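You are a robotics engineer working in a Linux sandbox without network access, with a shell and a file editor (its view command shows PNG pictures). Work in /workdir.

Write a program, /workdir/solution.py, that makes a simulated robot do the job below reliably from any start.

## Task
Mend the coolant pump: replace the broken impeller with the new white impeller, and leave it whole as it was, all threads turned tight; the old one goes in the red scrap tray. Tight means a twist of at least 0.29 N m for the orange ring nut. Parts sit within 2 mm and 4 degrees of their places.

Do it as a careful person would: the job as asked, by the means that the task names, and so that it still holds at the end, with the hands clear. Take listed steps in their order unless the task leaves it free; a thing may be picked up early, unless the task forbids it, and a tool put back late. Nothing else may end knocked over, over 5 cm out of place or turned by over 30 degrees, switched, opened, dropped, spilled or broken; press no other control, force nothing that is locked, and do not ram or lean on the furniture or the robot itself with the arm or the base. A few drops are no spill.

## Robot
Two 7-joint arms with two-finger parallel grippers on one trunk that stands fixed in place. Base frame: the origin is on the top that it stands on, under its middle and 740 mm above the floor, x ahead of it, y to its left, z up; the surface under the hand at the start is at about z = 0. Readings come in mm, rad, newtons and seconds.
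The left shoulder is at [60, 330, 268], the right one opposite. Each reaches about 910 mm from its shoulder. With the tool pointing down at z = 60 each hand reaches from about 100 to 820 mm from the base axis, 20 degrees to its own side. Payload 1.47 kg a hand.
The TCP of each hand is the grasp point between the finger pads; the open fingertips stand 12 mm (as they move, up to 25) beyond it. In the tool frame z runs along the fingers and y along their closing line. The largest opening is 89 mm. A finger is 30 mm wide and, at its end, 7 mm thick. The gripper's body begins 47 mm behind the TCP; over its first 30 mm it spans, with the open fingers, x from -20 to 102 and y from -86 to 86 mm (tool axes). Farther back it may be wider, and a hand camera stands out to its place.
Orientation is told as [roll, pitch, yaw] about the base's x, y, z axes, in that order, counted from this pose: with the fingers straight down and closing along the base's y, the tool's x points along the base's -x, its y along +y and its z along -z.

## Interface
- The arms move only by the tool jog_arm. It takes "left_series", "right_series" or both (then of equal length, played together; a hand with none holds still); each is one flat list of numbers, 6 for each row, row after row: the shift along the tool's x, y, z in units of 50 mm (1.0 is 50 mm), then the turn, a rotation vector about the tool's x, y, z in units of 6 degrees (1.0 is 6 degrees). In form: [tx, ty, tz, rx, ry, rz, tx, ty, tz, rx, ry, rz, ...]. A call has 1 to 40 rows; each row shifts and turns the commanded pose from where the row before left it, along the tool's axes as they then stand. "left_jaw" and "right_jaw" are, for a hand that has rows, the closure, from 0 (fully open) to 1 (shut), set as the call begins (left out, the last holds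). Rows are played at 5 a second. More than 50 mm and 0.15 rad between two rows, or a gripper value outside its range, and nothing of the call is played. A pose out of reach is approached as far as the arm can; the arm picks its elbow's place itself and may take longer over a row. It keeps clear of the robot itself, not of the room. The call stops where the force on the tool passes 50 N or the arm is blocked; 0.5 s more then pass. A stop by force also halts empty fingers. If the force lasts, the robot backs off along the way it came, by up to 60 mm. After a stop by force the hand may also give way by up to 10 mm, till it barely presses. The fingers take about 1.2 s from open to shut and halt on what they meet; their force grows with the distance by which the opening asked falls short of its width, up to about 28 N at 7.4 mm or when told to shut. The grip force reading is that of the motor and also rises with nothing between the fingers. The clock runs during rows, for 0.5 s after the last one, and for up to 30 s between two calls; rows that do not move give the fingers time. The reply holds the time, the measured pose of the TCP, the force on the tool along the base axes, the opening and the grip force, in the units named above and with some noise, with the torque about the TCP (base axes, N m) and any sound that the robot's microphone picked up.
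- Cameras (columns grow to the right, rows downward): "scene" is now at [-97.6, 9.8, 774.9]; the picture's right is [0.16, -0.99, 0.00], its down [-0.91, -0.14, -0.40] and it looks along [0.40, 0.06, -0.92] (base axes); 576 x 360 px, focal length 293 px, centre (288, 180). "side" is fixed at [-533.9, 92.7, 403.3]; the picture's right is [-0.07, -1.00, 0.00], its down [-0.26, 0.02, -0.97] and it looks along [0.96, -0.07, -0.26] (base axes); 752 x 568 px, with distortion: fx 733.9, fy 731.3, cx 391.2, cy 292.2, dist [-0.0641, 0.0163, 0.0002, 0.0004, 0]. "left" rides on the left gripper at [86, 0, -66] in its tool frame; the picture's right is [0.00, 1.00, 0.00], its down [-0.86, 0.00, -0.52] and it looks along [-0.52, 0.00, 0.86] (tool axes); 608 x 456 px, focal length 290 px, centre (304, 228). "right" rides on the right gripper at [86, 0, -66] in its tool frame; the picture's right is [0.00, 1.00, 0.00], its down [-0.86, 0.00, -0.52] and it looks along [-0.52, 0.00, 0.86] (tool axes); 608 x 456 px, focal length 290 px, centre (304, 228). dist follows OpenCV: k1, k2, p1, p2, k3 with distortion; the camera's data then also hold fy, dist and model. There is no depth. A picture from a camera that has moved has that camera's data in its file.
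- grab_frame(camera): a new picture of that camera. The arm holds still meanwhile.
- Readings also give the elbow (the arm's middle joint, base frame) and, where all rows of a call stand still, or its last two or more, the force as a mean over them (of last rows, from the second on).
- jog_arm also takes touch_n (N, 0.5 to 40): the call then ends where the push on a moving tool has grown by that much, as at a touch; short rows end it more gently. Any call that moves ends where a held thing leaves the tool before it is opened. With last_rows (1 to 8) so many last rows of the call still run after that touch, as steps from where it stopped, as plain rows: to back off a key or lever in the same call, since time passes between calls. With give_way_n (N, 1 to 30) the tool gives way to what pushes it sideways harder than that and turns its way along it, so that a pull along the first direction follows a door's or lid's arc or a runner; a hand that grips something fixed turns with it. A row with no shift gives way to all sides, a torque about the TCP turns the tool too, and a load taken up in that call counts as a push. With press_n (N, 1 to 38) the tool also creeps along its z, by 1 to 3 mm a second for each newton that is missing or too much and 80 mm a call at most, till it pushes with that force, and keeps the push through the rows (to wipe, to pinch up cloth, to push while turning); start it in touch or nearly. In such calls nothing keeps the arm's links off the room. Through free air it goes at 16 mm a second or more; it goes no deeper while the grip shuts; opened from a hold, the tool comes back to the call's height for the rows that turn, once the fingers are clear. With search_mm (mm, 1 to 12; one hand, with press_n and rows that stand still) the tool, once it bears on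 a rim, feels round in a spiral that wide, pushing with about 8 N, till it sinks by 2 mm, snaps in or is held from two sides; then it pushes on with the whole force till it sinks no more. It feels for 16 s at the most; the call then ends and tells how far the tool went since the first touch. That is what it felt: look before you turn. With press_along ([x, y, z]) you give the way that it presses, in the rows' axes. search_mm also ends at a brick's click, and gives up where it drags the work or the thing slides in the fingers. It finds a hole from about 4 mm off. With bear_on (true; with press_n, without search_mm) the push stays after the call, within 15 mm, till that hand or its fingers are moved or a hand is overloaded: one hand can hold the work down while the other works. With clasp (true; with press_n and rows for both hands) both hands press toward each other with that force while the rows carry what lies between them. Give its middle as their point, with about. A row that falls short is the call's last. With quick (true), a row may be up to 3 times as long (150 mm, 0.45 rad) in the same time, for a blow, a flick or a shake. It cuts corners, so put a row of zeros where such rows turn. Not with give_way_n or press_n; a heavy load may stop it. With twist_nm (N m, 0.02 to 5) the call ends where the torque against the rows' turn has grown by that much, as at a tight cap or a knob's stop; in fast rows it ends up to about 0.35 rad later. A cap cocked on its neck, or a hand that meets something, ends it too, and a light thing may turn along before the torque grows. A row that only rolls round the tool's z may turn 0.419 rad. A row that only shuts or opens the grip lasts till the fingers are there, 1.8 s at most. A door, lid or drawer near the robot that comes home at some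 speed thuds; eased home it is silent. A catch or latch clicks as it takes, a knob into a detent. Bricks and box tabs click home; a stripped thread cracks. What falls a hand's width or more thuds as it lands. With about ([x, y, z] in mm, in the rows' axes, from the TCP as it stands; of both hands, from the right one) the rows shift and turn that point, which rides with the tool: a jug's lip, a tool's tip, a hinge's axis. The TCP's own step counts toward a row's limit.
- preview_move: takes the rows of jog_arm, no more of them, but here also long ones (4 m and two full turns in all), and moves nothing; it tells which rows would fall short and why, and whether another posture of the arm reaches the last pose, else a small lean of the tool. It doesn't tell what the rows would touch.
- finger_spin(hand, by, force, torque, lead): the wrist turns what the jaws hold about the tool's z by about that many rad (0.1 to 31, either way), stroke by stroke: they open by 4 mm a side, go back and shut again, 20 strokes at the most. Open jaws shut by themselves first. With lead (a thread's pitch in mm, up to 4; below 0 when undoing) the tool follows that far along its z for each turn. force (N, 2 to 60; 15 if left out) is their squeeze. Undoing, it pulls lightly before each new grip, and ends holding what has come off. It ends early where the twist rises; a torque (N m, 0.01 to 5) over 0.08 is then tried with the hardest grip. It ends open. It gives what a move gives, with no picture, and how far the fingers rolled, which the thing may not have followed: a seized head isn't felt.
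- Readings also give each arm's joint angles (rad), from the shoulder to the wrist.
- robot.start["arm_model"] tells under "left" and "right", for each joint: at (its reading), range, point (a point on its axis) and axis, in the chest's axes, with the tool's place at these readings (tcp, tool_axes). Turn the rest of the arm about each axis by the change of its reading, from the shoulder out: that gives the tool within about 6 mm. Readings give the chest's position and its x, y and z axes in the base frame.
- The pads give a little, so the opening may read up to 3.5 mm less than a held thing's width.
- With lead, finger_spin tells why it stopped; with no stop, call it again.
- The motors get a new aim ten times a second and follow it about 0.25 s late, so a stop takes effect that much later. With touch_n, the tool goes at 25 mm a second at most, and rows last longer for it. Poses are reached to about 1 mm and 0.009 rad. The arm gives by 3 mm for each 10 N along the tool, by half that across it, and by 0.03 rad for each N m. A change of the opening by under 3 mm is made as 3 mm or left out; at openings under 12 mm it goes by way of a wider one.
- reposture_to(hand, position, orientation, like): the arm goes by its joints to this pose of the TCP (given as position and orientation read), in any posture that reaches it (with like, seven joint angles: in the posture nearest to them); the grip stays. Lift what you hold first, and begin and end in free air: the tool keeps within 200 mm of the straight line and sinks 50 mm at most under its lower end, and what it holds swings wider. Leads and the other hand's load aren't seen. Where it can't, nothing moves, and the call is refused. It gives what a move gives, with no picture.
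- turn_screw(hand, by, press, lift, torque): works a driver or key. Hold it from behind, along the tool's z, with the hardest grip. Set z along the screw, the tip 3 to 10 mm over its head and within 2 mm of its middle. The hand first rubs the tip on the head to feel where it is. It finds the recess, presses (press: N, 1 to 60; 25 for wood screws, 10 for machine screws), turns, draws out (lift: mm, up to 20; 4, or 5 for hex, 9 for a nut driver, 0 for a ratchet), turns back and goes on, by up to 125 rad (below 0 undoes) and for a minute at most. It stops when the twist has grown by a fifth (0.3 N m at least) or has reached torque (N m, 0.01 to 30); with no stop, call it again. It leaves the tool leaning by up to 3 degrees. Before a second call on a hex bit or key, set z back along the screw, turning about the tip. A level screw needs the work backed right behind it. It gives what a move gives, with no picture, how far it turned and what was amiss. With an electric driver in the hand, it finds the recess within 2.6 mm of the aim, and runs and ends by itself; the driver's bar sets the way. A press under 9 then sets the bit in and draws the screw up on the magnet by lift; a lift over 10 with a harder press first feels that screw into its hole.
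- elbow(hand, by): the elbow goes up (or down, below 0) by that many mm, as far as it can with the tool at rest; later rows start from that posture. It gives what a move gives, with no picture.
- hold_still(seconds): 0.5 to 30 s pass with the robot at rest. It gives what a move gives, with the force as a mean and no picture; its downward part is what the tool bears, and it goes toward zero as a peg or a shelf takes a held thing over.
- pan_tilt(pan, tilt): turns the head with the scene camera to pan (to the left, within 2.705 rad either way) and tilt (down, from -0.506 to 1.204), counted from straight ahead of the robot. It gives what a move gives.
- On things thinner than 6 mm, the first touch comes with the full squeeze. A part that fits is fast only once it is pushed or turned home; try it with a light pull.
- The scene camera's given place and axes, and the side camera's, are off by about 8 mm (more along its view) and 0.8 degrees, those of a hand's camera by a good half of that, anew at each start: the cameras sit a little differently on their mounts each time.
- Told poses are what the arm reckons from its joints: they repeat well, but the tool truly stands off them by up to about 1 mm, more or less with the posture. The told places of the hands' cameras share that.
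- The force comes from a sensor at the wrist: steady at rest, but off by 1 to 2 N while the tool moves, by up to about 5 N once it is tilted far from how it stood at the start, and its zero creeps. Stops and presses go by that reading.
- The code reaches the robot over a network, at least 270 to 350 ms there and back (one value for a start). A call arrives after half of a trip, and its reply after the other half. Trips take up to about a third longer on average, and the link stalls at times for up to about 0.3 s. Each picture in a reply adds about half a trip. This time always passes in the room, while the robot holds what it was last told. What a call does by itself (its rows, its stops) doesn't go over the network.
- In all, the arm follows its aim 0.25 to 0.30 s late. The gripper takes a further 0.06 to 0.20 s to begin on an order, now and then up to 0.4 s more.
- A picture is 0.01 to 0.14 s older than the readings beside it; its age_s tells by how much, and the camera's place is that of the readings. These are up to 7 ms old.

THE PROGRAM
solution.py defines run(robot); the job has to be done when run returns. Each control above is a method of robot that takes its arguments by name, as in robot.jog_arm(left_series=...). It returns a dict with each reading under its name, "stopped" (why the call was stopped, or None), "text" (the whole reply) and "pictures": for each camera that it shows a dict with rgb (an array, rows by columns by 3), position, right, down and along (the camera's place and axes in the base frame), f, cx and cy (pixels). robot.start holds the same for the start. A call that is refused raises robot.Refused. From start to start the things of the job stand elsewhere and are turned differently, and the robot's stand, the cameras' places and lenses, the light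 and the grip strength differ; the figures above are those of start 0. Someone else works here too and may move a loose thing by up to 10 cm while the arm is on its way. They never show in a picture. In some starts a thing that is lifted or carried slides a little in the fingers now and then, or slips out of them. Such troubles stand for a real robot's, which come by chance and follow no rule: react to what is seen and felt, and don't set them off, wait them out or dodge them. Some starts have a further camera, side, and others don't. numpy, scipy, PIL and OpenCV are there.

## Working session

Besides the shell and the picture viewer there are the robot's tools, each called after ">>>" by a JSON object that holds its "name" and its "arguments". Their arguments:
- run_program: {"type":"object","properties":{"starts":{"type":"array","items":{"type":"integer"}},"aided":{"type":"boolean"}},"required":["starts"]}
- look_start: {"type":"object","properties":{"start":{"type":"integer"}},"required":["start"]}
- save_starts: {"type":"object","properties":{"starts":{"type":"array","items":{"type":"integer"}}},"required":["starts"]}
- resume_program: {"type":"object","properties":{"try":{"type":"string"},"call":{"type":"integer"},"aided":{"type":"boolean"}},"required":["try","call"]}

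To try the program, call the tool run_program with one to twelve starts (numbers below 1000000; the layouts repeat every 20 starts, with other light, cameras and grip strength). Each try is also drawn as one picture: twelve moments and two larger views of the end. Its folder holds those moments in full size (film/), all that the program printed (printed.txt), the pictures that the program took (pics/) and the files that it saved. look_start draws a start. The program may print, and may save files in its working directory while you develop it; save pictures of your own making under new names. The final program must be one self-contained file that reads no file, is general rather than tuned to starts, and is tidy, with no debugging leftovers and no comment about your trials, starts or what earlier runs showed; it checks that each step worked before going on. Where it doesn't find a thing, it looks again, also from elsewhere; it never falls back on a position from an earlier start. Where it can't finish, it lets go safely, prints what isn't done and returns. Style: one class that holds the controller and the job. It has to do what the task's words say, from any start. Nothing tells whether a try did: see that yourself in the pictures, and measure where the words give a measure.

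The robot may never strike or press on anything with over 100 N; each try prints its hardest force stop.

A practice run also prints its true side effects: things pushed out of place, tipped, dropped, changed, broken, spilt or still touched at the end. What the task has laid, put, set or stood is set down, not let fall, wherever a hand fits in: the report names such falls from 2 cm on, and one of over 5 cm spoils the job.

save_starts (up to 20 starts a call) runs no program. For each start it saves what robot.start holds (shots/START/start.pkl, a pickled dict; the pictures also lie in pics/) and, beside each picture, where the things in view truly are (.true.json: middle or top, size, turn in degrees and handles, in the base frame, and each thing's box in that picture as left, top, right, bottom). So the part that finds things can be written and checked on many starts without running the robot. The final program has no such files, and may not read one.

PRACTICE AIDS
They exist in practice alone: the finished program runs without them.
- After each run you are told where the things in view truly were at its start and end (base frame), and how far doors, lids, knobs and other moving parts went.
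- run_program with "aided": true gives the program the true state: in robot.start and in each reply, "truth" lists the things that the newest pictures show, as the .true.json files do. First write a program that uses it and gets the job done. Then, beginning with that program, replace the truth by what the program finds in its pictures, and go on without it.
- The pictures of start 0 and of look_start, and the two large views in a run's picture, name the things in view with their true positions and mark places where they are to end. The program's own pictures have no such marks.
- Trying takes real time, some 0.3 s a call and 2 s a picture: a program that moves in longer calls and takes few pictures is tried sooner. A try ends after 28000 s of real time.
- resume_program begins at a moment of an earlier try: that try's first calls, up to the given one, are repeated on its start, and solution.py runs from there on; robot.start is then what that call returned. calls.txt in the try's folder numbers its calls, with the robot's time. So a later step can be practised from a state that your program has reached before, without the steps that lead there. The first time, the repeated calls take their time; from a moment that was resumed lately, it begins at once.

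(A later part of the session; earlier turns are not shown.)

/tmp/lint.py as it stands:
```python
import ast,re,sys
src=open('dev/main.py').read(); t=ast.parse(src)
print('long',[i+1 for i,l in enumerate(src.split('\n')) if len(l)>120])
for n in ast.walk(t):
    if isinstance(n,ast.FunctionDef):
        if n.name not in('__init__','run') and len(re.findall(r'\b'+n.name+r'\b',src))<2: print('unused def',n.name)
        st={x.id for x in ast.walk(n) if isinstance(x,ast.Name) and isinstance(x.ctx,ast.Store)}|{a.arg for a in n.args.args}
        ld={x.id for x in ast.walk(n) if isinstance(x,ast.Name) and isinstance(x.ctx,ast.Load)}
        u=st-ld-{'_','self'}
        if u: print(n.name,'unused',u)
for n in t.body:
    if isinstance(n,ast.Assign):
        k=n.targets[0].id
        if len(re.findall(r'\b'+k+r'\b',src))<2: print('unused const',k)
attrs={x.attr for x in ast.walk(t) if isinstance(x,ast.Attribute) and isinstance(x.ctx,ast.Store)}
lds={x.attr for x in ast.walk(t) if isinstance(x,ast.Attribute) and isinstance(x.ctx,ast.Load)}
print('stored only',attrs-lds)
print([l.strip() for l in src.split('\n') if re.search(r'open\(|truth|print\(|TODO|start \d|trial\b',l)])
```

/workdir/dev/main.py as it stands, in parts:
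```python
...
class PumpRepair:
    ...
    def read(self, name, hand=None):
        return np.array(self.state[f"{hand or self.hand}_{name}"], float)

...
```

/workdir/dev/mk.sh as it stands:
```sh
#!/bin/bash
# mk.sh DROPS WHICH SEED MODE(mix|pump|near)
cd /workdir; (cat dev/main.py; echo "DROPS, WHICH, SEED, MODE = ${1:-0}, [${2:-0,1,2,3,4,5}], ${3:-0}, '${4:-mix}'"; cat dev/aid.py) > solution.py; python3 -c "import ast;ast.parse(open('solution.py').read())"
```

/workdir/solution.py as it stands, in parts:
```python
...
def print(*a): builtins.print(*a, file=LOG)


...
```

>>> {"name": "run_program", "arguments": {"starts": [212,213,214,215,216,217,218,219,220,221,222,223], "aided": true}}

```text
start 212: the program ran to its end; ended at 512 s after 319 calls; force stops 0; side effects: none; picture: runs/036_start212/film.png
truly, at the start (base frame, mm): white impeller middle [230.0, -70.0, 27.0], turned -135.0 degrees; grey inlet cover middle [156.0, -14.0, 135.0], turned -135.0 degrees; orange ring nut middle [156.0, -14.0, 120.0], turned -135.0 degrees; red scrap tray top [311.0, 142.0, 4.0], turned -135.0 degrees; leaflet middle [545.0, 3.0, 133.0], turned -119.0 degrees; red scrap tray middle [311.0, 142.0, 15.0], turned -135.0 degrees
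truly, at the end (base frame, mm): white impeller middle [156.0, -14.0, 111.0], turned -135.0 degrees; grey inlet cover middle [156.0, -14.0, 135.0], turned -166.0 degrees; orange ring nut middle [156.0, -14.0, 120.0], turned -176.0 degrees; broken impeller middle [308.0, 140.0, 31.0], turned -136.0 degrees; red scrap tray top [311.0, 142.0, 4.0], turned -135.0 degrees
done 512

start 213: the program ran to its end; ended at 467 s after 287 calls; force stops 0; side effects: none; picture: runs/036_start213/film.png
truly, at the start (base frame, mm): white impeller middle [284.0, -56.0, 27.0], turned -141.0 degrees; grey inlet cover middle [226.0, 57.0, 135.0], turned -135.0 degrees; orange ring nut middle [226.0, 57.0, 120.0], turned -135.0 degrees; broken impeller middle [226.0, 57.0, 111.0], turned -135.0 degrees; red scrap tray top [382.0, 212.0, 4.0], turned -135.0 degrees; red scrap tray middle [382.0, 212.0, 15.0], turned -135.0 degrees; leaflet middle [596.0, 116.0, 133.0], turned -132.0 degrees
truly, at the end (base frame, mm): white impeller middle [226.0, 56.0, 111.0], turned -140.0 degrees; grey inlet cover middle [226.0, 57.0, 135.0], turned -166.0 degrees; orange ring nut middle [226.0, 57.0, 120.0], turned 167.0 degrees; broken impeller middle [380.0, 213.0, 31.0], turned -135.0 degrees; red scrap tray top [382.0, 212.0, 4.0], turned -135.0 degrees
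done 467

start 214: the program ran to its end; ended at 562 s after 323 calls; force stops 0; side effects: none; picture: runs/036_start214/film.png
truly, at the start (base frame, mm): white impeller middle [128.0, 83.0, 27.0], turned 161.0 degrees; grey inlet cover middle [226.0, 57.0, 135.0], turned -135.0 degrees; orange ring nut middle [226.0, 57.0, 120.0], turned -135.0 degrees; broken impeller middle [226.0, 57.0, 111.0], turned -135.0 degrees; red scrap tray top [382.0, 212.0, 4.0], turned -135.0 degrees; red scrap tray middle [382.0, 212.0, 15.0], turned -135.0 degrees
truly, at the end (base frame, mm): white impeller middle [226.0, 56.0, 111.0], turned 161.0 degrees; grey inlet cover middle [226.0, 57.0, 135.0], turned -135.0 degrees; orange ring nut middle [226.0, 57.0, 120.0], turned -144.0 degrees; broken impeller middle [380.0, 212.0, 31.0], turned -135.0 degrees; red scrap tray top [382.0, 212.0, 4.0], turned -135.0 degrees
done 562

start 215: the program ran to its end; ended at 531 s after 314 calls; force stops 0; side effects: none; picture: runs/036_start215/film.png
truly, at the start (base frame, mm): white impeller middle [181.0, -161.0, 27.0], turned -61.0 degrees; grey inlet cover middle [170.0, -50.0, 135.0], turned -90.0 degrees; orange ring nut middle [170.0, -50.0, 120.0], turned -90.0 degrees; red scrap tray top [170.0, 170.0, 4.0], turned -90.0 degrees; leaflet middle [446.0, 292.0, 133.0], turned -72.0 degrees; red scrap tray middle [170.0, 170.0, 15.0], turned -90.0 degrees
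truly, at the end (base frame, mm): white impeller middle [170.0, -50.0, 111.0], turned -61.0 degrees; grey inlet cover middle [170.0, -51.0, 135.0], turned -90.0 degrees; orange ring nut middle [170.0, -50.0, 120.0], turned -104.0 degrees; broken impeller middle [171.0, 172.0, 31.0], turned -90.0 degrees; red scrap tray top [170.0, 170.0, 4.0], turned -90.0 degrees
done 531

start 216: the program ran to its end; ended at 529 s after 289 calls; force stops 0; side effects: none; picture: runs/036_start216/film.png
truly, at the start (base frame, mm): white impeller middle [131.0, 68.0, 27.0], turned 39.0 degrees; grey inlet cover middle [297.0, 127.0, 135.0], turned -135.0 degrees; orange ring nut middle [297.0, 127.0, 120.0], turned -135.0 degrees; broken impeller middle [297.0, 127.0, 111.0], turned -135.0 degrees; red scrap tray top [452.0, 283.0, 4.0], turned -135.0 degrees
truly, at the end (base frame, mm): white impeller middle [297.0, 127.0, 111.0], turned 39.0 degrees; grey inlet cover middle [297.0, 128.0, 135.0], turned -162.0 degrees; orange ring nut middle [297.0, 127.0, 120.0], turned 133.0 degrees; broken impeller middle [451.0, 285.0, 31.0], turned -135.0 degrees; red scrap tray top [452.0, 283.0, 4.0], turned -135.0 degrees
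done 528

start 217: the program ran to its end; ended at 474 s after 288 calls; force stops 0; side effects: none; picture: runs/036_start217/film.png
truly, at the start (base frame, mm): white impeller middle [335.0, -81.0, 27.0], turned -87.0 degrees; grey inlet cover middle [170.0, -50.0, 135.0], turned -90.0 degrees; orange ring nut middle [170.0, -50.0, 120.0], turned -90.0 degrees; red scrap tray top [170.0, 170.0, 4.0], turned -90.0 degrees; leaflet middle [473.0, 185.0, 133.0], turned -73.0 degrees; red scrap tray middle [170.0, 170.0, 15.0], turned -90.0 degrees
truly, at the end (base frame, mm): white impeller middle [170.0, -50.0, 111.0], turned -86.0 degrees; grey inlet cover middle [170.0, -50.0, 135.0], turned -120.0 degrees; orange ring nut middle [170.0, -50.0, 120.0], turned -74.0 degrees; broken impeller middle [172.0, 168.0, 31.0], turned -60.0 degrees; red scrap tray top [170.0, 170.0, 4.0], turned -90.0 degrees
done 474

start 218: the program ran to its end; ended at 468 s after 287 calls; force stops 0; side effects: none; picture: runs/036_start218/film.png
truly, at the start (base frame, mm): white impeller middle [310.0, -117.0, 27.0], turned -110.0 degrees; grey inlet cover middle [170.0, -50.0, 135.0], turned -90.0 degrees; orange ring nut middle [170.0, -50.0, 120.0], turned -90.0 degrees; red scrap tray top [170.0, 170.0, 4.0], turned -90.0 degrees; leaflet middle [494.0, 220.0, 133.0], turned -81.0 degrees
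truly, at the end (base frame, mm): white impeller middle [170.0, -50.0, 111.0], turned -109.0 degrees; grey inlet cover middle [170.0, -50.0, 135.0], turned -85.0 degrees; orange ring nut middle [170.0, -50.0, 120.0], turned -99.0 degrees; broken impeller middle [172.0, 169.0, 31.0], turned -90.0 degrees; red scrap tray top [170.0, 170.0, 4.0], turned -90.0 degrees
done 468

start 219: the program ran to its end; ended at 705 s after 372 calls; force stops 0; side effects: none; picture: runs/036_start219/film.png
truly, at the start (base frame, mm): white impeller middle [39.0, -97.0, 27.0], turned 95.0 degrees; grey inlet cover middle [170.0, -50.0, 135.0], turned -90.0 degrees; orange ring nut middle [170.0, -50.0, 120.0], turned -90.0 degrees; red scrap tray top [170.0, 170.0, 4.0], turned -90.0 degrees; leaflet middle [433.0, 291.0, 133.0], turned -62.0 degrees; red scrap tray middle [170.0, 170.0, 15.0], turned -90.0 degrees
truly, at the end (base frame, mm): white impeller middle [170.0, -50.0, 111.0], turned 95.0 degrees; grey inlet cover middle [170.0, -51.0, 135.0], turned -90.0 degrees; orange ring nut middle [170.0, -50.0, 120.0], turned -80.0 degrees; broken impeller middle [172.0, 169.0, 31.0], turned -90.0 degrees; red scrap tray top [170.0, 170.0, 4.0], turned -90.0 degrees
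done 705

start 220: the program ran to its end; ended at 539 s after 299 calls; force stops 0; side effects: none; picture: runs/036_start220/film.png
truly, at the start (base frame, mm): white impeller middle [103.0, -179.0, 27.0], turned -156.0 degrees; grey inlet cover middle [226.0, 57.0, 135.0], turned -135.0 degrees; orange ring nut middle [226.0, 57.0, 120.0], turned -135.0 degrees; broken impeller middle [226.0, 57.0, 111.0], turned -135.0 degrees; red scrap tray top [382.0, 212.0, 4.0], turned -135.0 degrees; leaflet middle [591.0, 56.0, 133.0], turned -139.0 degrees; red scrap tray middle [382.0, 212.0, 15.0], turned -135.0 degrees
truly, at the end (base frame, mm): white impeller middle [226.0, 57.0, 111.0], turned -152.0 degrees; grey inlet cover middle [227.0, 56.0, 135.0], turned -104.0 degrees; orange ring nut middle [226.0, 57.0, 120.0], turned -140.0 degrees; broken impeller middle [385.0, 212.0, 31.0], turned -135.0 degrees; red scrap tray top [382.0, 212.0, 4.0], turned -135.0 degrees
done 539

start 221: the program ran to its end; ended at 520 s after 300 calls; force stops 0; side effects: none; picture: runs/036_start221/film.png
truly, at the start (base frame, mm): white impeller middle [162.0, 111.0, 27.0], turned 162.0 degrees; grey inlet cover middle [156.0, -14.0, 135.0], turned -135.0 degrees; orange ring nut middle [156.0, -14.0, 120.0], turned -135.0 degrees; red scrap tray top [311.0, 142.0, 4.0], turned -135.0 degrees; leaflet middle [562.0, 28.0, 133.0], turned -130.0 degrees
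truly, at the end (base frame, mm): white impeller middle [155.0, -14.0, 111.0], turned -165.0 degrees; grey inlet cover middle [156.0, -14.0, 135.0], turned -136.0 degrees; orange ring nut middle [156.0, -14.0, 120.0], turned -56.0 degrees; broken impeller middle [307.0, 141.0, 31.0], turned -135.0 degrees; red scrap tray top [311.0, 142.0, 4.0], turned -135.0 degrees
done 520

start 222: the program ran to its end; ended at 644 s after 342 calls; force stops 0; side effects: none; picture: runs/036_start222/film.png
truly, at the start (base frame, mm): white impeller middle [86.0, 87.0, 27.0], turned -14.0 degrees; grey inlet cover middle [226.0, 57.0, 135.0], turned -135.0 degrees; orange ring nut middle [226.0, 57.0, 120.0], turned -135.0 degrees; red scrap tray top [382.0, 212.0, 4.0], turned -135.0 degrees; leaflet middle [530.0, 63.0, 133.0], turned -125.0 degrees; red scrap tray middle [382.0, 212.0, 15.0], turned -135.0 degrees
truly, at the end (base frame, mm): white impeller middle [227.0, 56.0, 111.0], turned 47.0 degrees; grey inlet cover middle [227.0, 56.0, 135.0], turned -135.0 degrees; orange ring nut middle [226.0, 57.0, 120.0], turned 153.0 degrees; broken impeller middle [381.0, 212.0, 31.0], turned -135.0 degrees; red scrap tray top [382.0, 212.0, 4.0], turned -135.0 degrees
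done 644

start 223: the program ran to its end; ended at 643 s after 339 calls; force stops 0; side effects: none; picture: runs/036_start223/film.png
truly, at the start (base frame, mm): white impeller middle [195.0, -133.0, 27.0], turned 155.0 degrees; grey inlet cover middle [170.0, 0.0, 135.0], turned -90.0 degrees; orange ring nut middle [170.0, 0.0, 120.0], turned -90.0 degrees; red scrap tray top [170.0, 220.0, 4.0], turned -90.0 degrees; leaflet middle [450.0, 357.0, 133.0], turned -64.0 degrees; red scrap tray middle [170.0, 220.0, 15.0], turned -90.0 degrees
truly, at the end (base frame, mm): white impeller middle [170.0, 0.0, 111.0], turned -52.0 degrees; grey inlet cover middle [170.0, -1.0, 135.0], turned -91.0 degrees; orange ring nut middle [170.0, 0.0, 120.0], turned -54.0 degrees; broken impeller middle [172.0, 220.0, 31.0], turned -60.0 degrees; red scrap tray top [170.0, 220.0, 4.0], turned -90.0 degrees
done 643
```

```bash
cd /workdir && r=$(ls runs | tail -1 | cut -c1-3); for d in runs/${r}_*; do echo "$d: $(grep -E 'Mishap|FAILED|Could not' $d/log.txt | cut -c1-70 | tr '\n' '|' | cut -c1-420)"; done
```

```text
runs/036_start212: 
runs/036_start213: 
runs/036_start214: 
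runs/036_start215: 
runs/036_start216: 
runs/036_start217: 
runs/036_start218: 
runs/036_start219: 
runs/036_start220: #140 t=277 spot FAILED inlet cover [0.11, 0.11] mid [265. -85.  21.] t|Mishap: the inlet cover is not where it was.|
runs/036_start221: #136 t=263 lower FAILED high 6.7 F [-7.2  7.4  8.8]|
runs/036_start222: Mishap: the ring nut slipped out of the fingers.|Mishap: the ring nut slipped out of the fingers.|
runs/036_start223: Mishap: the new impeller slipped out of the fingers.|Mishap: there is no clear way for the new impeller to the pump.|Mishap: the new impeller slipped out of the fingers.|
```

```bash
cd /workdir; f() { grep -v "would fall short" $1 | awk '/refused goal/{n++; next} {if(n) print "   (" n " refused)"; n=0; print}' | cut -c1-190; }; echo 221; f runs/036_start221/log.txt | grep -B7 -A7 "lower FAILED"; echo 223; f runs/036_start223/log.txt | grep -B12 -A16 "no clear way"; echo 219;  f runs/036_start219/log.txt | grep -E "STEP|refused|reposture|best hand" | cut -c1-80 | tr '\n' '|'
```

```text
221
#118 t=220 travel left [163. 111.  64.] [-423.    0.] cpu 0.7
#119 t=220 spot new impeller [0.76] mid [163. 111.  27.] tilt 0/0 err [ 0.7 -0.4 -0.2]
#122 t=224 spot new impeller [0.71] mid [163. 110.  26.] tilt 0/0 err [ 0.9 -0.6 -0.6]
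#124 t=228 closed new impeller 12.7 [ 0.09  0.   63.08] F [0.4 0.1 0.1]
#128 t=235 travel left [156. -15. 147.] [-33.  -0.] cpu 0.1
#131 t=237 load new impeller [0.7, 0.7, 0.72] slid [-0.  -0.1 -0.1] mid [156. -15. 167.] tilt 0/0 err [ 0.3 -1.1 -0.4]
   #136 jog_arm: the left tool went since the first touch: [2.7, -1.0, -0.4]
#136 t=263 lower FAILED high 6.7 F [-7.2  7.4  8.8]
#139 t=267 travel left [155. -15. 147.] [-32.  -0.] cpu 0.1
#142 t=270 load new impeller [0.25, 0.46, 0.66] slid [ 4.9 -0.3  7.4] mid [154. -14. 159.] tilt 8/6 err [ 1.4 -1.3 -1.5]
#146 t=280 lowered high -1.2 F [ 0.7 -0.4  0.4]
#149 t=283 spot new impeller [0.67] mid [156. -15. 111.] tilt 0/0 err [ 0.7 -0.9 -0.1]
#149 t=283 == STEP bring the inlet cover to the pump
#151 t=290 travel left [279. -62.  39.] [28.  0.] cpu 0.9
#152 t=290 spot inlet cover [0.78] mid [279. -62.  21.] tilt 0/0 err [ 0.2 -1.3 -0.4]
223
#129 t=243 travel right [170.  -0. 195.] [-14.   0.] cpu 0.1
#137 t=254 on pump False new impeller [0.25, 0.25, 0.28, 0.24] ([189.0, -95.0, 27.0], 0) cpu 13.4
#139 t=273 travel right [170. -90. 280.] [-77.   0.] cpu 0.2
#140 t=273 scan new impeller [0.62] mid [188. -96.  26.] tilt 0/0 err [-0.7 -0.7 -0.5]
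#142 t=279 travel right [265. -96. 170.] [-77.   0.] cpu 0.4
#143 t=279 scan new impeller [0.75] mid [188. -95.  27.] tilt 0/0 err [-0.9 -0.1 -0.4]
#143 t=279 == STEP bring the new impeller to the pump
#145 t=292 travel right [188. -96.  66.] [-287.   15.] cpu 0.5
#146 t=292 spot new impeller [0.74] mid [188. -95.  27.] tilt 0/0 err [-1.   0.  -0.3]
#149 t=296 spot new impeller [0.74] mid [188. -95.  27.] tilt 0/0 err [-0.9 -0.5 -0.4]
#151 t=300 closed new impeller 12.9 [-17.21   0.    65.69] F [ 0.1 -0.9  6.6]
#153 t=304 travel right NONE cpu 0.1
Mishap: there is no clear way for the new impeller to the pump.
#153 t=304 == STEP set the new impeller down
   #155 jog_arm: heard: thud / stopped in row 9 (right hand): the held thing left the tool; the commanded pose is now the measured one
Mishap: the new impeller slipped out of the fingers.
#156 t=309 == STEP find the new impeller
#158 t=313 travel right [386. -90. 280.] [133.   0.] cpu 0.4
#159 t=313 scan new impeller [0.5, 0.53] mid [218. -92.  27.] tilt 0/0 err [-0.4  0.4 -0.3]
#161 t=320 travel right [218. -15. 170.] [133.   0.] cpu 0.4
#162 t=320 scan new impeller [0.84] mid [218. -92.  26.] tilt 0/0 err [-0.3 -0.2 -0.6]
#162 t=320 == STEP bring the new impeller to the pump
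   #165 reposture_to t=330.6 right p=[168.6, -1.8, 340.2]
#167 t=347 travel right [220. -93.  65.] [-198.   -8.] cpu 2.7
#168 t=347 spot new impeller [0.63] mid [218. -92.  27.] tilt 0/0 err [-0.3 -0.  -0.4]
#171 t=352 spot new impeller [0.68] mid [217. -92.  26.] tilt 0/0 err [-0.9  0.4 -0.7]
#173 t=355 closed new impeller 12.9 [ 7.09  0.   64.42] F [-0.7 -1.   0.4]
#177 t=365 travel right [168.   1. 149.] [312.  -8.] cpu 0.1
#180 t=368 load new impeller [0.27, 0.68, 0.68] slid [ 0.9 -0.2  4.2] mid [170.  -0. 162.] tilt 0/0 err [ 0.6 -0.3 -1.2]
219
#0 t=0 == STEP find the pump and the tray|   #1 reposture_to t=3.9 left p=[475.5, 210.6, 871.4]|   #2 reposture_to t=7.7 right p=[476.1, -209.6, 870.7]|   #5 reposture_to t=16.9 right p=[195.4, -12.9, 340.3]|#17 t=32 == STEP find the new impeller|   #57 reposture_to t=124.9 right p=[475.7, -209.5, 871.1]|   #58 reposture_to t=127.5 left p=[154.4, -1.6, 340.5]|#95 t=206 == STEP bring the ring nut to the bench|   #98 reposture_to t=223.6 left p=[475.2, 209.6, 871.0]|   #99 reposture_to t=226.1 right p=[185.7, -8.8, 340.7]|#146 t=318 == STEP bring the inlet cover to the bench|#168 t=355 == STEP bring the broken impeller to the tray|#190 t=393 == STEP bring the new impeller to the pump|#190 t=393 best hand left |   #193 reposture_to t=402.7 right p=[475.3, -210.0, 871.4]|   #194 reposture_to t=405.3 left p=[154.6, -1.7, 340.4]|#217 t=445 == STEP bring the inlet cover to the pump|#239 t=487 == STEP bring the ring nut to the pump|#261 t=527 == STEP screw the ring nut tight|   #264 reposture_to t=533.9 left p=[475.2, 209.7, 871.4]|   #265 reposture_to t=536.6 right p=[186.6, -8.7, 340.5]|#369 t=698 == STEP None|   #372 reposture_to t=704.6 right p=[475.9, -209.5, 870.6]|
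```

```bash
cd /workdir && python3 /tmp/lint.py | head -3 | cut -c1-100; cp dev/main.py dev/main_v5.py; cp dev/main.py solution.py; cat > dev/judge.py <<'E'
import sys,glob
for d in sorted(glob.glob(f'/workdir/runs/{sys.argv[1]}_start*')):
    print(d.split('_')[-1], open(d+'/printed.txt').read().replace('\n',' ').replace('The pump is mended and the broken impeller is in the scrap tray.','OK')[:300])
E
```

```text
long []
stored only set()
['def misses(trial):', 'for (view, *rest), (pixels, normals) in zip(scene(trial), edges)])', 'print(
```

>>> {"name": "run_program", "arguments": {"starts": [324,325,326,327,328,329,330,331,332,333,334,335], "aided": false}}

```text
start 324: the program ran to its end; ended at 489 s after 287 calls; force stops 0; side effects: none; picture: runs/037_start324/film.png
truly, at the start (base frame, mm): white impeller middle [117.0, 117.0, 27.0], turned -39.0 degrees; grey inlet cover middle [156.0, -14.0, 135.0], turned -135.0 degrees; orange ring nut middle [156.0, -14.0, 120.0], turned -135.0 degrees; red scrap tray top [311.0, 142.0, 4.0], turned -135.0 degrees; red scrap tray middle [311.0, 142.0, 15.0], turned -135.0 degrees; leaflet middle [598.0, 106.0, 133.0], turned -122.0 degrees
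truly, at the end (base frame, mm): white impeller middle [156.0, -15.0, 111.0], turned -69.0 degrees; grey inlet cover middle [156.0, -14.0, 135.0], turned -171.0 degrees; orange ring nut middle [156.0, -14.0, 120.0], turned -110.0 degrees; broken impeller middle [309.0, 144.0, 31.0], turned -135.0 degrees; red scrap tray top [311.0, 142.0, 4.0], turned -135.0 degrees
The pump is mended and the broken impeller is in the scrap tray.

start 325: the program ran to its end; ended at 530 s after 298 calls; force stops 0; side effects: none; picture: runs/037_start325/film.png
truly, at the start (base frame, mm): white impeller middle [55.0, -93.0, 27.0], turned 92.0 degrees; grey inlet cover middle [170.0, -150.0, 135.0], turned -90.0 degrees; orange ring nut middle [170.0, -150.0, 120.0], turned -90.0 degrees; red scrap tray top [170.0, 70.0, 4.0], turned -90.0 degrees; leaflet middle [442.0, 211.0, 133.0], turned -62.0 degrees; red scrap tray middle [170.0, 70.0, 15.0], turned -90.0 degrees
truly, at the end (base frame, mm): white impeller middle [170.0, -150.0, 111.0], turned 92.0 degrees; grey inlet cover middle [170.0, -150.0, 135.0], turned -87.0 degrees; orange ring nut middle [170.0, -150.0, 120.0], turned -73.0 degrees; broken impeller middle [165.0, 76.0, 31.0], turned -180.0 degrees; red scrap tray top [170.0, 70.0, 4.0], turned -90.0 degrees
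The pump is mended and the broken impeller is in the scrap tray.

start 326: the program ran to its end; ended at 476 s after 288 calls; force stops 0; side effects: none; picture: runs/037_start326/film.png
truly, at the start (base frame, mm): white impeller middle [173.0, -124.0, 27.0], turned 177.0 degrees; grey inlet cover middle [156.0, -14.0, 135.0], turned -135.0 degrees; orange ring nut middle [156.0, -14.0, 120.0], turned -135.0 degrees; red scrap tray top [311.0, 142.0, 4.0], turned -135.0 degrees; leaflet middle [598.0, 107.0, 133.0], turned -123.0 degrees; red scrap tray middle [311.0, 142.0, 15.0], turned -135.0 degrees
truly, at the end (base frame, mm): white impeller middle [155.0, -14.0, 111.0], turned 178.0 degrees; grey inlet cover middle [156.0, -14.0, 135.0], turned -106.0 degrees; orange ring nut middle [156.0, -14.0, 120.0], turned -125.0 degrees; broken impeller middle [308.0, 140.0, 31.0], turned -135.0 degrees; red scrap tray top [311.0, 142.0, 4.0], turned -135.0 degrees
The pump is mended and the broken impeller is in the scrap tray.

start 327: the program ran to its end; ended at 553 s after 320 calls; force stops 0; side effects: none; picture: runs/037_start327/film.png
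truly, at the start (base frame, mm): white impeller middle [151.0, 103.0, 27.0], turned 39.0 degrees; grey inlet cover middle [156.0, -14.0, 135.0], turned -135.0 degrees; orange ring nut middle [156.0, -14.0, 120.0], turned -135.0 degrees; red scrap tray top [311.0, 142.0, 4.0], turned -135.0 degrees; leaflet middle [571.0, 21.0, 133.0], turned -123.0 degrees; red scrap tray middle [311.0, 142.0, 15.0], turned -135.0 degrees
truly, at the end (base frame, mm): white impeller middle [156.0, -14.0, 111.0], turned 69.0 degrees; grey inlet cover middle [156.0, -14.0, 135.0], turned -136.0 degrees; orange ring nut middle [156.0, -14.0, 120.0], turned -141.0 degrees; broken impeller middle [308.0, 141.0, 31.0], turned -135.0 degrees; red scrap tray top [311.0, 142.0, 4.0], turned -135.0 degrees
The pump is mended and the broken impeller is in the scrap tray.

start 328: the program ran to its end; ended at 499 s after 288 calls; force stops 0; side effects: none; picture: runs/037_start328/film.png
truly, at the start (base frame, mm): white impeller middle [236.0, -185.0, 27.0], turned 74.0 degrees; grey inlet cover middle [170.0, 0.0, 135.0], turned -90.0 degrees; orange ring nut middle [170.0, 0.0, 120.0], turned -90.0 degrees; red scrap tray top [170.0, 220.0, 4.0], turned -90.0 degrees; leaflet middle [427.0, 282.0, 133.0], turned -63.0 degrees; red scrap tray middle [170.0, 220.0, 15.0], turned -90.0 degrees
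truly, at the end (base frame, mm): white impeller middle [170.0, 0.0, 111.0], turned 74.0 degrees; grey inlet cover middle [170.0, 0.0, 135.0], turned -120.0 degrees; orange ring nut middle [170.0, 0.0, 120.0], turned -97.0 degrees; broken impeller middle [170.0, 221.0, 31.0], turned -60.0 degrees; red scrap tray top [170.0, 220.0, 4.0], turned -90.0 degrees
The pump is mended and the broken impeller is in the scrap tray.

start 329: the program ran to its end; ended at 507 s after 298 calls; force stops 0; side effects: none; picture: runs/037_start329/film.png
truly, at the start (base frame, mm): white impeller middle [231.0, -103.0, 27.0], turned -12.0 degrees; grey inlet cover middle [170.0, 0.0, 135.0], turned -90.0 degrees; orange ring nut middle [170.0, 0.0, 120.0], turned -90.0 degrees; red scrap tray top [170.0, 220.0, 4.0], turned -90.0 degrees; leaflet middle [404.0, 376.0, 133.0], turned -81.0 degrees; red scrap tray middle [170.0, 220.0, 15.0], turned -90.0 degrees
truly, at the end (base frame, mm): white impeller middle [170.0, 0.0, 111.0], turned -12.0 degrees; grey inlet cover middle [170.0, 0.0, 135.0], turned -92.0 degrees; orange ring nut middle [170.0, 0.0, 120.0], turned -63.0 degrees; broken impeller middle [172.0, 219.0, 31.0], turned -29.0 degrees; red scrap tray top [170.0, 220.0, 4.0], turned -90.0 degrees
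Mishap: the inlet cover is not where it was.
The pump is mended and the broken impeller is in the scrap tray.

start 330: the program ran to its end; ended at 478 s after 288 calls; force stops 0; side effects: none; picture: runs/037_start330/film.png
truly, at the start (base frame, mm): white impeller middle [286.0, -68.0, 27.0], turned -161.0 degrees; grey inlet cover middle [226.0, 57.0, 135.0], turned -135.0 degrees; orange ring nut middle [226.0, 57.0, 120.0], turned -135.0 degrees; red scrap tray top [382.0, 212.0, 4.0], turned -135.0 degrees; leaflet middle [589.0, 82.0, 133.0], turned -137.0 degrees; red scrap tray middle [382.0, 212.0, 15.0], turned -135.0 degrees
truly, at the end (base frame, mm): white impeller middle [226.0, 57.0, 111.0], turned -161.0 degrees; grey inlet cover middle [226.0, 57.0, 135.0], turned 165.0 degrees; orange ring nut middle [226.0, 57.0, 120.0], turned 163.0 degrees; broken impeller middle [380.0, 212.0, 31.0], turned -135.0 degrees; red scrap tray top [382.0, 212.0, 4.0], turned -135.0 degrees
The pump is mended and the broken impeller is in the scrap tray.

start 331: the program ran to its end; ended at 497 s after 291 calls; force stops 0; side effects: none; picture: runs/037_start331/film.png
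truly, at the start (base frame, mm): white impeller middle [61.0, 82.0, 27.0], turned 72.0 degrees; grey inlet cover middle [226.0, 57.0, 135.0], turned -135.0 degrees; orange ring nut middle [226.0, 57.0, 120.0], turned -135.0 degrees; red scrap tray top [382.0, 212.0, 4.0], turned -135.0 degrees; leaflet middle [622.0, 60.0, 133.0], turned -131.0 degrees; red scrap tray middle [382.0, 212.0, 15.0], turned -135.0 degrees
truly, at the end (base frame, mm): white impeller middle [226.0, 56.0, 111.0], turned 74.0 degrees; grey inlet cover middle [226.0, 57.0, 135.0], turned -166.0 degrees; orange ring nut middle [226.0, 57.0, 120.0], turned -69.0 degrees; broken impeller middle [380.0, 211.0, 31.0], turned -135.0 degrees; red scrap tray top [382.0, 212.0, 4.0], turned -135.0 degrees
The pump is mended and the broken impeller is in the scrap tray.

start 332: the program ran to its end; ended at 495 s after 288 calls; force stops 0; side effects: none; picture: runs/037_start332/film.png
truly, at the start (base frame, mm): white impeller middle [230.0, -70.0, 27.0], turned -135.0 degrees; grey inlet cover middle [156.0, -14.0, 135.0], turned -135.0 degrees; orange ring nut middle [156.0, -14.0, 120.0], turned -135.0 degrees; red scrap tray top [311.0, 142.0, 4.0], turned -135.0 degrees; red scrap tray middle [311.0, 142.0, 15.0], turned -135.0 degrees; leaflet middle [545.0, 3.0, 133.0], turned -119.0 degrees
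truly, at the end (base frame, mm): white impeller middle [156.0, -14.0, 111.0], turned -134.0 degrees; grey inlet cover middle [156.0, -14.0, 135.0], turned -136.0 degrees; orange ring nut middle [156.0, -14.0, 120.0], turned -25.0 degrees; broken impeller middle [308.0, 141.0, 31.0], turned -135.0 degrees; red scrap tray top [311.0, 142.0, 4.0], turned -135.0 degrees
The pump is mended and the broken impeller is in the scrap tray.

start 333: the program ran to its end; ended at 474 s after 288 calls; force stops 0; side effects: none; picture: runs/037_start333/film.png
truly, at the start (base frame, mm): white impeller middle [284.0, -56.0, 27.0], turned -141.0 degrees; grey inlet cover middle [226.0, 57.0, 135.0], turned -135.0 degrees; orange ring nut middle [226.0, 57.0, 120.0], turned -135.0 degrees; broken impeller middle [226.0, 57.0, 111.0], turned -135.0 degrees; red scrap tray top [382.0, 212.0, 4.0], turned -135.0 degrees; red scrap tray middle [382.0, 212.0, 15.0], turned -135.0 degrees; leaflet middle [596.0, 116.0, 133.0], turned -132.0 degrees
truly, at the end (base frame, mm): white impeller middle [226.0, 57.0, 111.0], turned -145.0 degrees; grey inlet cover middle [226.0, 56.0, 135.0], turned 161.0 degrees; orange ring nut middle [226.0, 57.0, 120.0], turned 164.0 degrees; broken impeller middle [380.0, 213.0, 31.0], turned -135.0 degrees; red scrap tray top [382.0, 212.0, 4.0], turned -135.0 degrees
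The pump is mended and the broken impeller is in the scrap tray.

start 334: the program ran to its end; ended at 523 s after 292 calls; force stops 0; side effects: none; picture: runs/037_start334/film.png
truly, at the start (base frame, mm): white impeller middle [128.0, 83.0, 27.0], turned 161.0 degrees; grey inlet cover middle [226.0, 57.0, 135.0], turned -135.0 degrees; orange ring nut middle [226.0, 57.0, 120.0], turned -135.0 degrees; red scrap tray top [382.0, 212.0, 4.0], turned -135.0 degrees; leaflet middle [639.0, 116.0, 133.0], turned -140.0 degrees; red scrap tray middle [382.0, 212.0, 15.0], turned -135.0 degrees
truly, at the end (base frame, mm): white impeller middle [227.0, 57.0, 111.0], turned 161.0 degrees; grey inlet cover middle [226.0, 56.0, 135.0], turned -135.0 degrees; orange ring nut middle [226.0, 57.0, 120.0], turned -160.0 degrees; broken impeller middle [381.0, 212.0, 31.0], turned -135.0 degrees; red scrap tray top [382.0, 212.0, 4.0], turned -135.0 degrees
The pump is mended and the broken impeller is in the scrap tray.

start 335: the program ran to its end; ended at 553 s after 323 calls; force stops 0; side effects: none; picture: runs/037_start335/film.png
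truly, at the start (base frame, mm): white impeller middle [181.0, -161.0, 27.0], turned -61.0 degrees; grey inlet cover middle [170.0, -50.0, 135.0], turned -90.0 degrees; orange ring nut middle [170.0, -50.0, 120.0], turned -90.0 degrees; red scrap tray top [170.0, 170.0, 4.0], turned -90.0 degrees; leaflet middle [446.0, 292.0, 133.0], turned -72.0 degrees
truly, at the end (base frame, mm): white impeller middle [170.0, -50.0, 111.0], turned -62.0 degrees; grey inlet cover middle [170.0, -50.0, 135.0], turned -120.0 degrees; orange ring nut middle [170.0, -50.0, 120.0], turned -13.0 degrees; broken impeller middle [172.0, 167.0, 31.0], turned -90.0 degrees; red scrap tray top [170.0, 170.0, 4.0], turned -90.0 degrees
Mishap: the new impeller is not where it was.
The pump is mended and the broken impeller is in the scrap tray.
```

View /workdir/runs/037_start335/film.png

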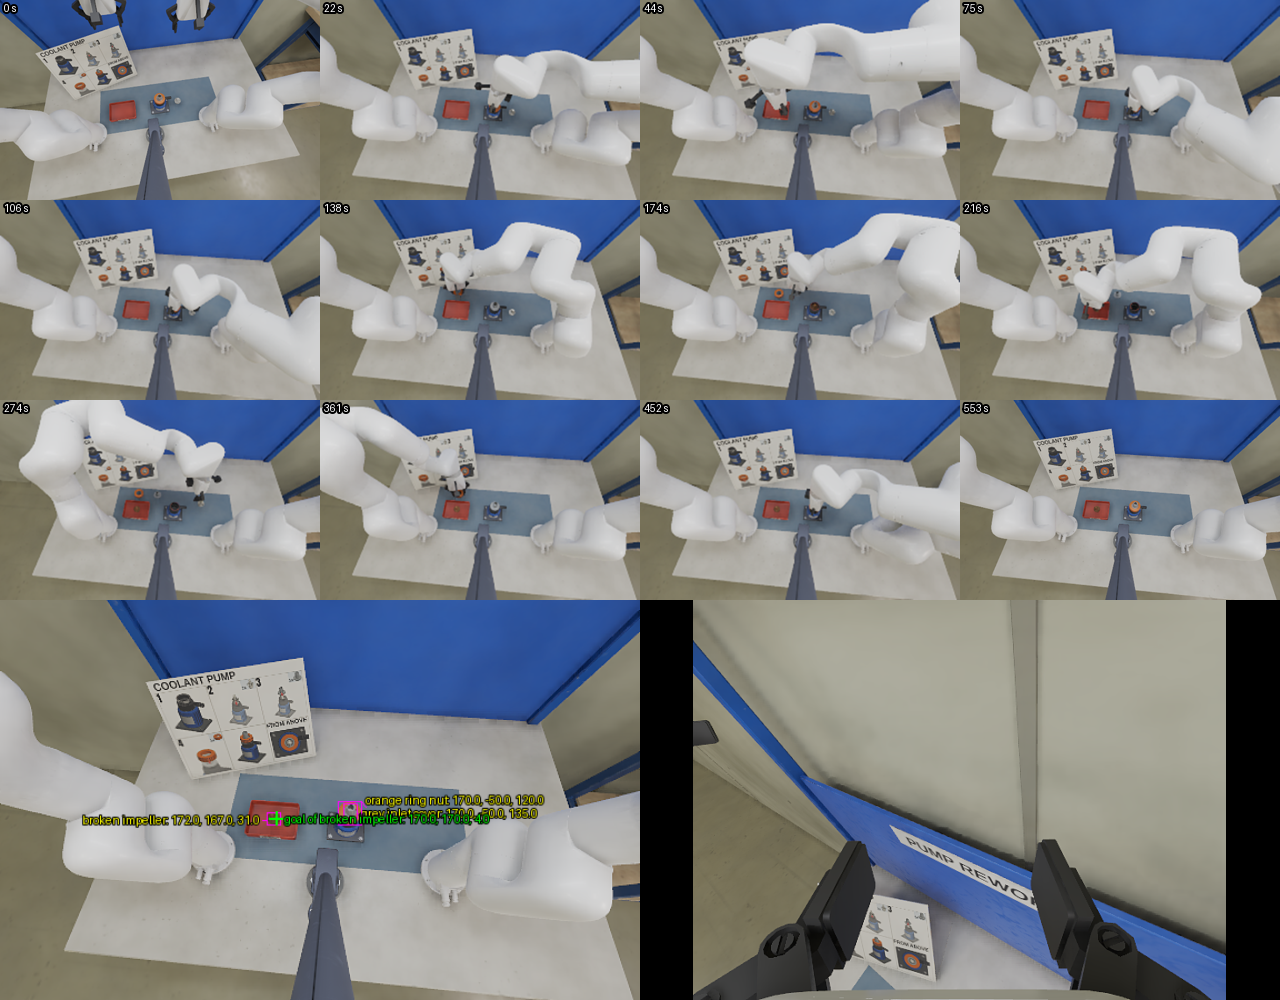

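>>> {"name": "run_program", "arguments": {"starts": [4016,4017,4018,4019,4020,4021,4022,4023,4024,4025,4026,4027], "aided": false}}

```text
start 4016: the program ran to its end; ended at 504 s after 288 calls; force stops 0; side effects: none; picture: runs/038_start4016/film.png
truly, at the start (base frame, mm): white impeller middle [131.0, 68.0, 27.0], turned 39.0 degrees; grey inlet cover middle [297.0, 127.0, 135.0], turned -135.0 degrees; orange ring nut middle [297.0, 127.0, 120.0], turned -135.0 degrees; broken impeller middle [297.0, 127.0, 111.0], turned -135.0 degrees; red scrap tray top [452.0, 283.0, 4.0], turned -135.0 degrees; red scrap tray middle [452.0, 283.0, 15.0], turned -135.0 degrees
truly, at the end (base frame, mm): white impeller middle [297.0, 127.0, 111.0], turned 39.0 degrees; grey inlet cover middle [297.0, 128.0, 135.0], turned -136.0 degrees; orange ring nut middle [297.0, 127.0, 120.0], turned 119.0 degrees; broken impeller middle [451.0, 281.0, 31.0], turned -132.0 degrees; red scrap tray top [452.0, 283.0, 4.0], turned -135.0 degrees
The pump is mended and the broken impeller is in the scrap tray.

start 4017: the program ran to its end; ended at 475 s after 289 calls; force stops 0; side effects: none; picture: runs/038_start4017/film.png
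truly, at the start (base frame, mm): white impeller middle [335.0, -81.0, 27.0], turned -87.0 degrees; grey inlet cover middle [170.0, -50.0, 135.0], turned -90.0 degrees; orange ring nut middle [170.0, -50.0, 120.0], turned -90.0 degrees; red scrap tray top [170.0, 170.0, 4.0], turned -90.0 degrees; leaflet middle [473.0, 185.0, 133.0], turned -73.0 degrees
truly, at the end (base frame, mm): white impeller middle [170.0, -50.0, 111.0], turned -87.0 degrees; grey inlet cover middle [169.0, -50.0, 135.0], turned -87.0 degrees; orange ring nut middle [170.0, -50.0, 120.0], turned -26.0 degrees; broken impeller middle [172.0, 168.0, 31.0], turned -90.0 degrees; red scrap tray top [170.0, 170.0, 4.0], turned -90.0 degrees
The pump is mended and the broken impeller is in the scrap tray.

start 4018: the program ran to its end; ended at 473 s after 287 calls; force stops 0; side effects: none; picture: runs/038_start4018/film.png
truly, at the start (base frame, mm): white impeller middle [310.0, -117.0, 27.0], turned -110.0 degrees; grey inlet cover middle [170.0, -50.0, 135.0], turned -90.0 degrees; orange ring nut middle [170.0, -50.0, 120.0], turned -90.0 degrees; red scrap tray top [170.0, 170.0, 4.0], turned -90.0 degrees; leaflet middle [494.0, 220.0, 133.0], turned -81.0 degrees; red scrap tray middle [170.0, 170.0, 15.0], turned -90.0 degrees
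truly, at the end (base frame, mm): white impeller middle [170.0, -50.0, 111.0], turned -110.0 degrees; grey inlet cover middle [169.0, -50.0, 135.0], turned -90.0 degrees; orange ring nut middle [170.0, -50.0, 120.0], turned -96.0 degrees; broken impeller middle [171.0, 168.0, 31.0], turned -90.0 degrees; red scrap tray top [170.0, 170.0, 4.0], turned -90.0 degrees
The pump is mended and the broken impeller is in the scrap tray.

start 4019: the program ran to its end; ended at 535 s after 319 calls; force stops 0; side effects: none; picture: runs/038_start4019/film.png
truly, at the start (base frame, mm): white impeller middle [39.0, -97.0, 27.0], turned 95.0 degrees; grey inlet cover middle [170.0, -50.0, 135.0], turned -90.0 degrees; orange ring nut middle [170.0, -50.0, 120.0], turned -90.0 degrees; red scrap tray top [170.0, 170.0, 4.0], turned -90.0 degrees; leaflet middle [433.0, 291.0, 133.0], turned -62.0 degrees
truly, at the end (base frame, mm): white impeller middle [170.0, -50.0, 111.0], turned 95.0 degrees; grey inlet cover middle [170.0, -50.0, 135.0], turned -120.0 degrees; orange ring nut middle [170.0, -50.0, 120.0], turned -80.0 degrees; broken impeller middle [172.0, 169.0, 31.0], turned -60.0 degrees; red scrap tray top [170.0, 170.0, 4.0], turned -90.0 degrees
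Mishap: the inlet cover is not where it was.
The pump is mended and the broken impeller is in the scrap tray.

start 4020: the program ran to its end; ended at 519 s after 299 calls; force stops 0; side effects: none; picture: runs/038_start4020/film.png
truly, at the start (base frame, mm): white impeller middle [103.0, -179.0, 27.0], turned -156.0 degrees; grey inlet cover middle [226.0, 57.0, 135.0], turned -135.0 degrees; orange ring nut middle [226.0, 57.0, 120.0], turned -135.0 degrees; broken impeller middle [226.0, 57.0, 111.0], turned -135.0 degrees; red scrap tray top [382.0, 212.0, 4.0], turned -135.0 degrees; leaflet middle [591.0, 56.0, 133.0], turned -139.0 degrees; red scrap tray middle [382.0, 212.0, 15.0], turned -135.0 degrees
truly, at the end (base frame, mm): white impeller middle [226.0, 57.0, 111.0], turned -161.0 degrees; grey inlet cover middle [227.0, 57.0, 135.0], turned 165.0 degrees; orange ring nut middle [226.0, 57.0, 120.0], turned -149.0 degrees; broken impeller middle [380.0, 212.0, 31.0], turned -137.0 degrees; red scrap tray top [382.0, 212.0, 4.0], turned -135.0 degrees
Mishap: the new impeller is not where it was.
The pump is mended and the broken impeller is in the scrap tray.

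start 4021: the program ran to its end; ended at 493 s after 295 calls; force stops 0; side effects: none; picture: runs/038_start4021/film.png
truly, at the start (base frame, mm): white impeller middle [162.0, 111.0, 27.0], turned 162.0 degrees; grey inlet cover middle [156.0, -14.0, 135.0], turned -135.0 degrees; orange ring nut middle [156.0, -14.0, 120.0], turned -135.0 degrees; red scrap tray top [311.0, 141.0, 4.0], turned -135.0 degrees; leaflet middle [562.0, 28.0, 133.0], turned -130.0 degrees; red scrap tray middle [311.0, 141.0, 15.0], turned -135.0 degrees
truly, at the end (base frame, mm): white impeller middle [156.0, -14.0, 111.0], turned 162.0 degrees; grey inlet cover middle [155.0, -14.0, 135.0], turned -136.0 degrees; orange ring nut middle [156.0, -14.0, 120.0], turned -115.0 degrees; broken impeller middle [308.0, 141.0, 31.0], turned -135.0 degrees; red scrap tray top [311.0, 141.0, 4.0], turned -135.0 degrees
The pump is mended and the broken impeller is in the scrap tray.

start 4022: the program ran to its end; ended at 510 s after 289 calls; force stops 0; side effects: none; picture: runs/038_start4022/film.png
truly, at the start (base frame, mm): white impeller middle [86.0, 87.0, 27.0], turned -14.0 degrees; grey inlet cover middle [226.0, 57.0, 135.0], turned -135.0 degrees; orange ring nut middle [226.0, 57.0, 120.0], turned -135.0 degrees; broken impeller middle [226.0, 57.0, 111.0], turned -135.0 degrees; red scrap tray top [382.0, 212.0, 4.0], turned -135.0 degrees; leaflet middle [530.0, 64.0, 133.0], turned -125.0 degrees
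truly, at the end (base frame, mm): grey inlet cover middle [226.0, 57.0, 135.0], turned -135.0 degrees; orange ring nut middle [226.0, 57.0, 120.0], turned -138.0 degrees; broken impeller middle [381.0, 213.0, 31.0], turned -135.0 degrees; red scrap tray top [382.0, 212.0, 4.0], turned -135.0 degrees
The pump is mended and the broken impeller is in the scrap tray.

start 4023: the program ran to its end; ended at 487 s after 288 calls; force stops 0; side effects: none; picture: runs/038_start4023/film.png
truly, at the start (base frame, mm): white impeller middle [195.0, -133.0, 27.0], turned 155.0 degrees; grey inlet cover middle [170.0, 0.0, 135.0], turned -90.0 degrees; orange ring nut middle [170.0, 0.0, 120.0], turned -90.0 degrees; red scrap tray top [170.0, 220.0, 4.0], turned -90.0 degrees; leaflet middle [450.0, 357.0, 133.0], turned -64.0 degrees; red scrap tray middle [170.0, 220.0, 15.0], turned -90.0 degrees
truly, at the end (base frame, mm): white impeller middle [170.0, 0.0, 111.0], turned 156.0 degrees; grey inlet cover middle [170.0, 0.0, 135.0], turned -119.0 degrees; orange ring nut middle [170.0, 0.0, 120.0], turned -59.0 degrees; broken impeller middle [168.0, 216.0, 31.0], turned 178.0 degrees; red scrap tray top [170.0, 220.0, 4.0], turned -90.0 degrees
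The pump is mended and the broken impeller is in the scrap tray.

start 4024: the program ran to its end; ended at 500 s after 297 calls; force stops 0; side effects: none; picture: runs/038_start4024/film.png
truly, at the start (base frame, mm): white impeller middle [117.0, 117.0, 27.0], turned -39.0 degrees; grey inlet cover middle [156.0, -14.0, 135.0], turned -135.0 degrees; orange ring nut middle [156.0, -14.0, 120.0], turned -135.0 degrees; red scrap tray top [311.0, 141.0, 4.0], turned -135.0 degrees; red scrap tray middle [311.0, 141.0, 15.0], turned -135.0 degrees; leaflet middle [599.0, 106.0, 133.0], turned -122.0 degrees
truly, at the end (base frame, mm): white impeller middle [155.0, -14.0, 111.0], turned -68.0 degrees; grey inlet cover middle [156.0, -14.0, 135.0], turned -166.0 degrees; orange ring nut middle [156.0, -14.0, 120.0], turned -80.0 degrees; broken impeller middle [309.0, 143.0, 31.0], turned -135.0 degrees; red scrap tray top [311.0, 141.0, 4.0], turned -135.0 degrees
The pump is mended and the broken impeller is in the scrap tray.

start 4025: the program ran to its end; ended at 479 s after 289 calls; force stops 0; side effects: none; picture: runs/038_start4025/film.png
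truly, at the start (base frame, mm): white impeller middle [55.0, -93.0, 27.0], turned 92.0 degrees; grey inlet cover middle [170.0, -150.0, 135.0], turned -90.0 degrees; orange ring nut middle [170.0, -150.0, 120.0], turned -90.0 degrees; red scrap tray top [170.0, 70.0, 4.0], turned -90.0 degrees; leaflet middle [442.0, 211.0, 133.0], turned -62.0 degrees
truly, at the end (base frame, mm): white impeller middle [170.0, -150.0, 111.0], turned 92.0 degrees; grey inlet cover middle [170.0, -150.0, 135.0], turned -88.0 degrees; orange ring nut middle [170.0, -150.0, 120.0], turned -125.0 degrees; broken impeller middle [168.0, 76.0, 31.0], turned -180.0 degrees; red scrap tray top [170.0, 70.0, 4.0], turned -90.0 degrees
The pump is mended and the broken impeller is in the scrap tray.

start 4026: the program ran to its end; ended at 507 s after 299 calls; force stops 0; side effects: none; picture: runs/038_start4026/film.png
truly, at the start (base frame, mm): white impeller middle [173.0, -124.0, 27.0], turned 177.0 degrees; grey inlet cover middle [156.0, -14.0, 135.0], turned -135.0 degrees; orange ring nut middle [156.0, -14.0, 120.0], turned -135.0 degrees; red scrap tray top [311.0, 142.0, 4.0], turned -135.0 degrees; leaflet middle [598.0, 107.0, 133.0], turned -123.0 degrees; red scrap tray middle [311.0, 142.0, 15.0], turned -135.0 degrees
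truly, at the end (base frame, mm): white impeller middle [156.0, -14.0, 111.0], turned 177.0 degrees; grey inlet cover middle [155.0, -14.0, 135.0], turned -167.0 degrees; orange ring nut middle [156.0, -14.0, 120.0], turned -128.0 degrees; broken impeller middle [309.0, 143.0, 31.0], turned -137.0 degrees; red scrap tray top [311.0, 142.0, 4.0], turned -135.0 degrees
Mishap: the inlet cover is not where it was.
The pump is mended and the broken impeller is in the scrap tray.

start 4027: the program ran to its end; ended at 593 s after 333 calls; force stops 0; side effects: none; picture: runs/038_start4027/film.png
truly, at the start (base frame, mm): white impeller middle [151.0, 103.0, 27.0], turned 39.0 degrees; grey inlet cover middle [156.0, -14.0, 135.0], turned -135.0 degrees; orange ring nut middle [156.0, -14.0, 120.0], turned -135.0 degrees; red scrap tray top [311.0, 142.0, 4.0], turned -135.0 degrees; red scrap tray middle [311.0, 142.0, 15.0], turned -135.0 degrees; leaflet middle [571.0, 21.0, 133.0], turned -123.0 degrees
truly, at the end (base frame, mm): white impeller middle [155.0, -14.0, 111.0], turned 40.0 degrees; grey inlet cover middle [155.0, -14.0, 135.0], turned -138.0 degrees; orange ring nut middle [156.0, -14.0, 120.0], turned -117.0 degrees; broken impeller middle [309.0, 140.0, 31.0], turned -135.0 degrees; red scrap tray top [311.0, 142.0, 4.0], turned -135.0 degrees
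Mishap: the new impeller is not where it was.
The pump is mended and the broken impeller is in the scrap tray.
```

```bash
cd /workdir && python3 - <<'E'
import glob,cv2,numpy as np
F=sorted(glob.glob('runs/038_start4022/pics/*_left.png')+glob.glob('runs/038_start4022/pics/*_right.png'),key=lambda f:int(f.split('/')[-1].split('_')[0]))
print(len(F),[f.split('/')[-1] for f in F[-18:]])
ims=[cv2.putText(cv2.imread(f)[70:330,170:440].copy(),f.split('/')[-1][:3],(4,16),0,.5,(0,255,255),1) for f in F[-17:-9]+F[-9:][::3]+F[-1:]]
cv2.imwrite('/tmp/b.png',np.vstack([np.hstack(ims[i:i+4]) for i in range(0,12,4)]))
E
bash dev/mk.sh 1 0,1,2,3,4,5 7 mix
```

```text
42 ['151_left.png', '159_left.png', '161_left.png', '169_left.png', '172_left.png', '176_left.png', '183_left.png', '185_left.png', '193_left.png', '197_left.png', '200_left.png', '208_left.png', '210_left.png', '217_left.png', '221_left.png', '224_left.png', '259_left.png', '328_left.png']
```

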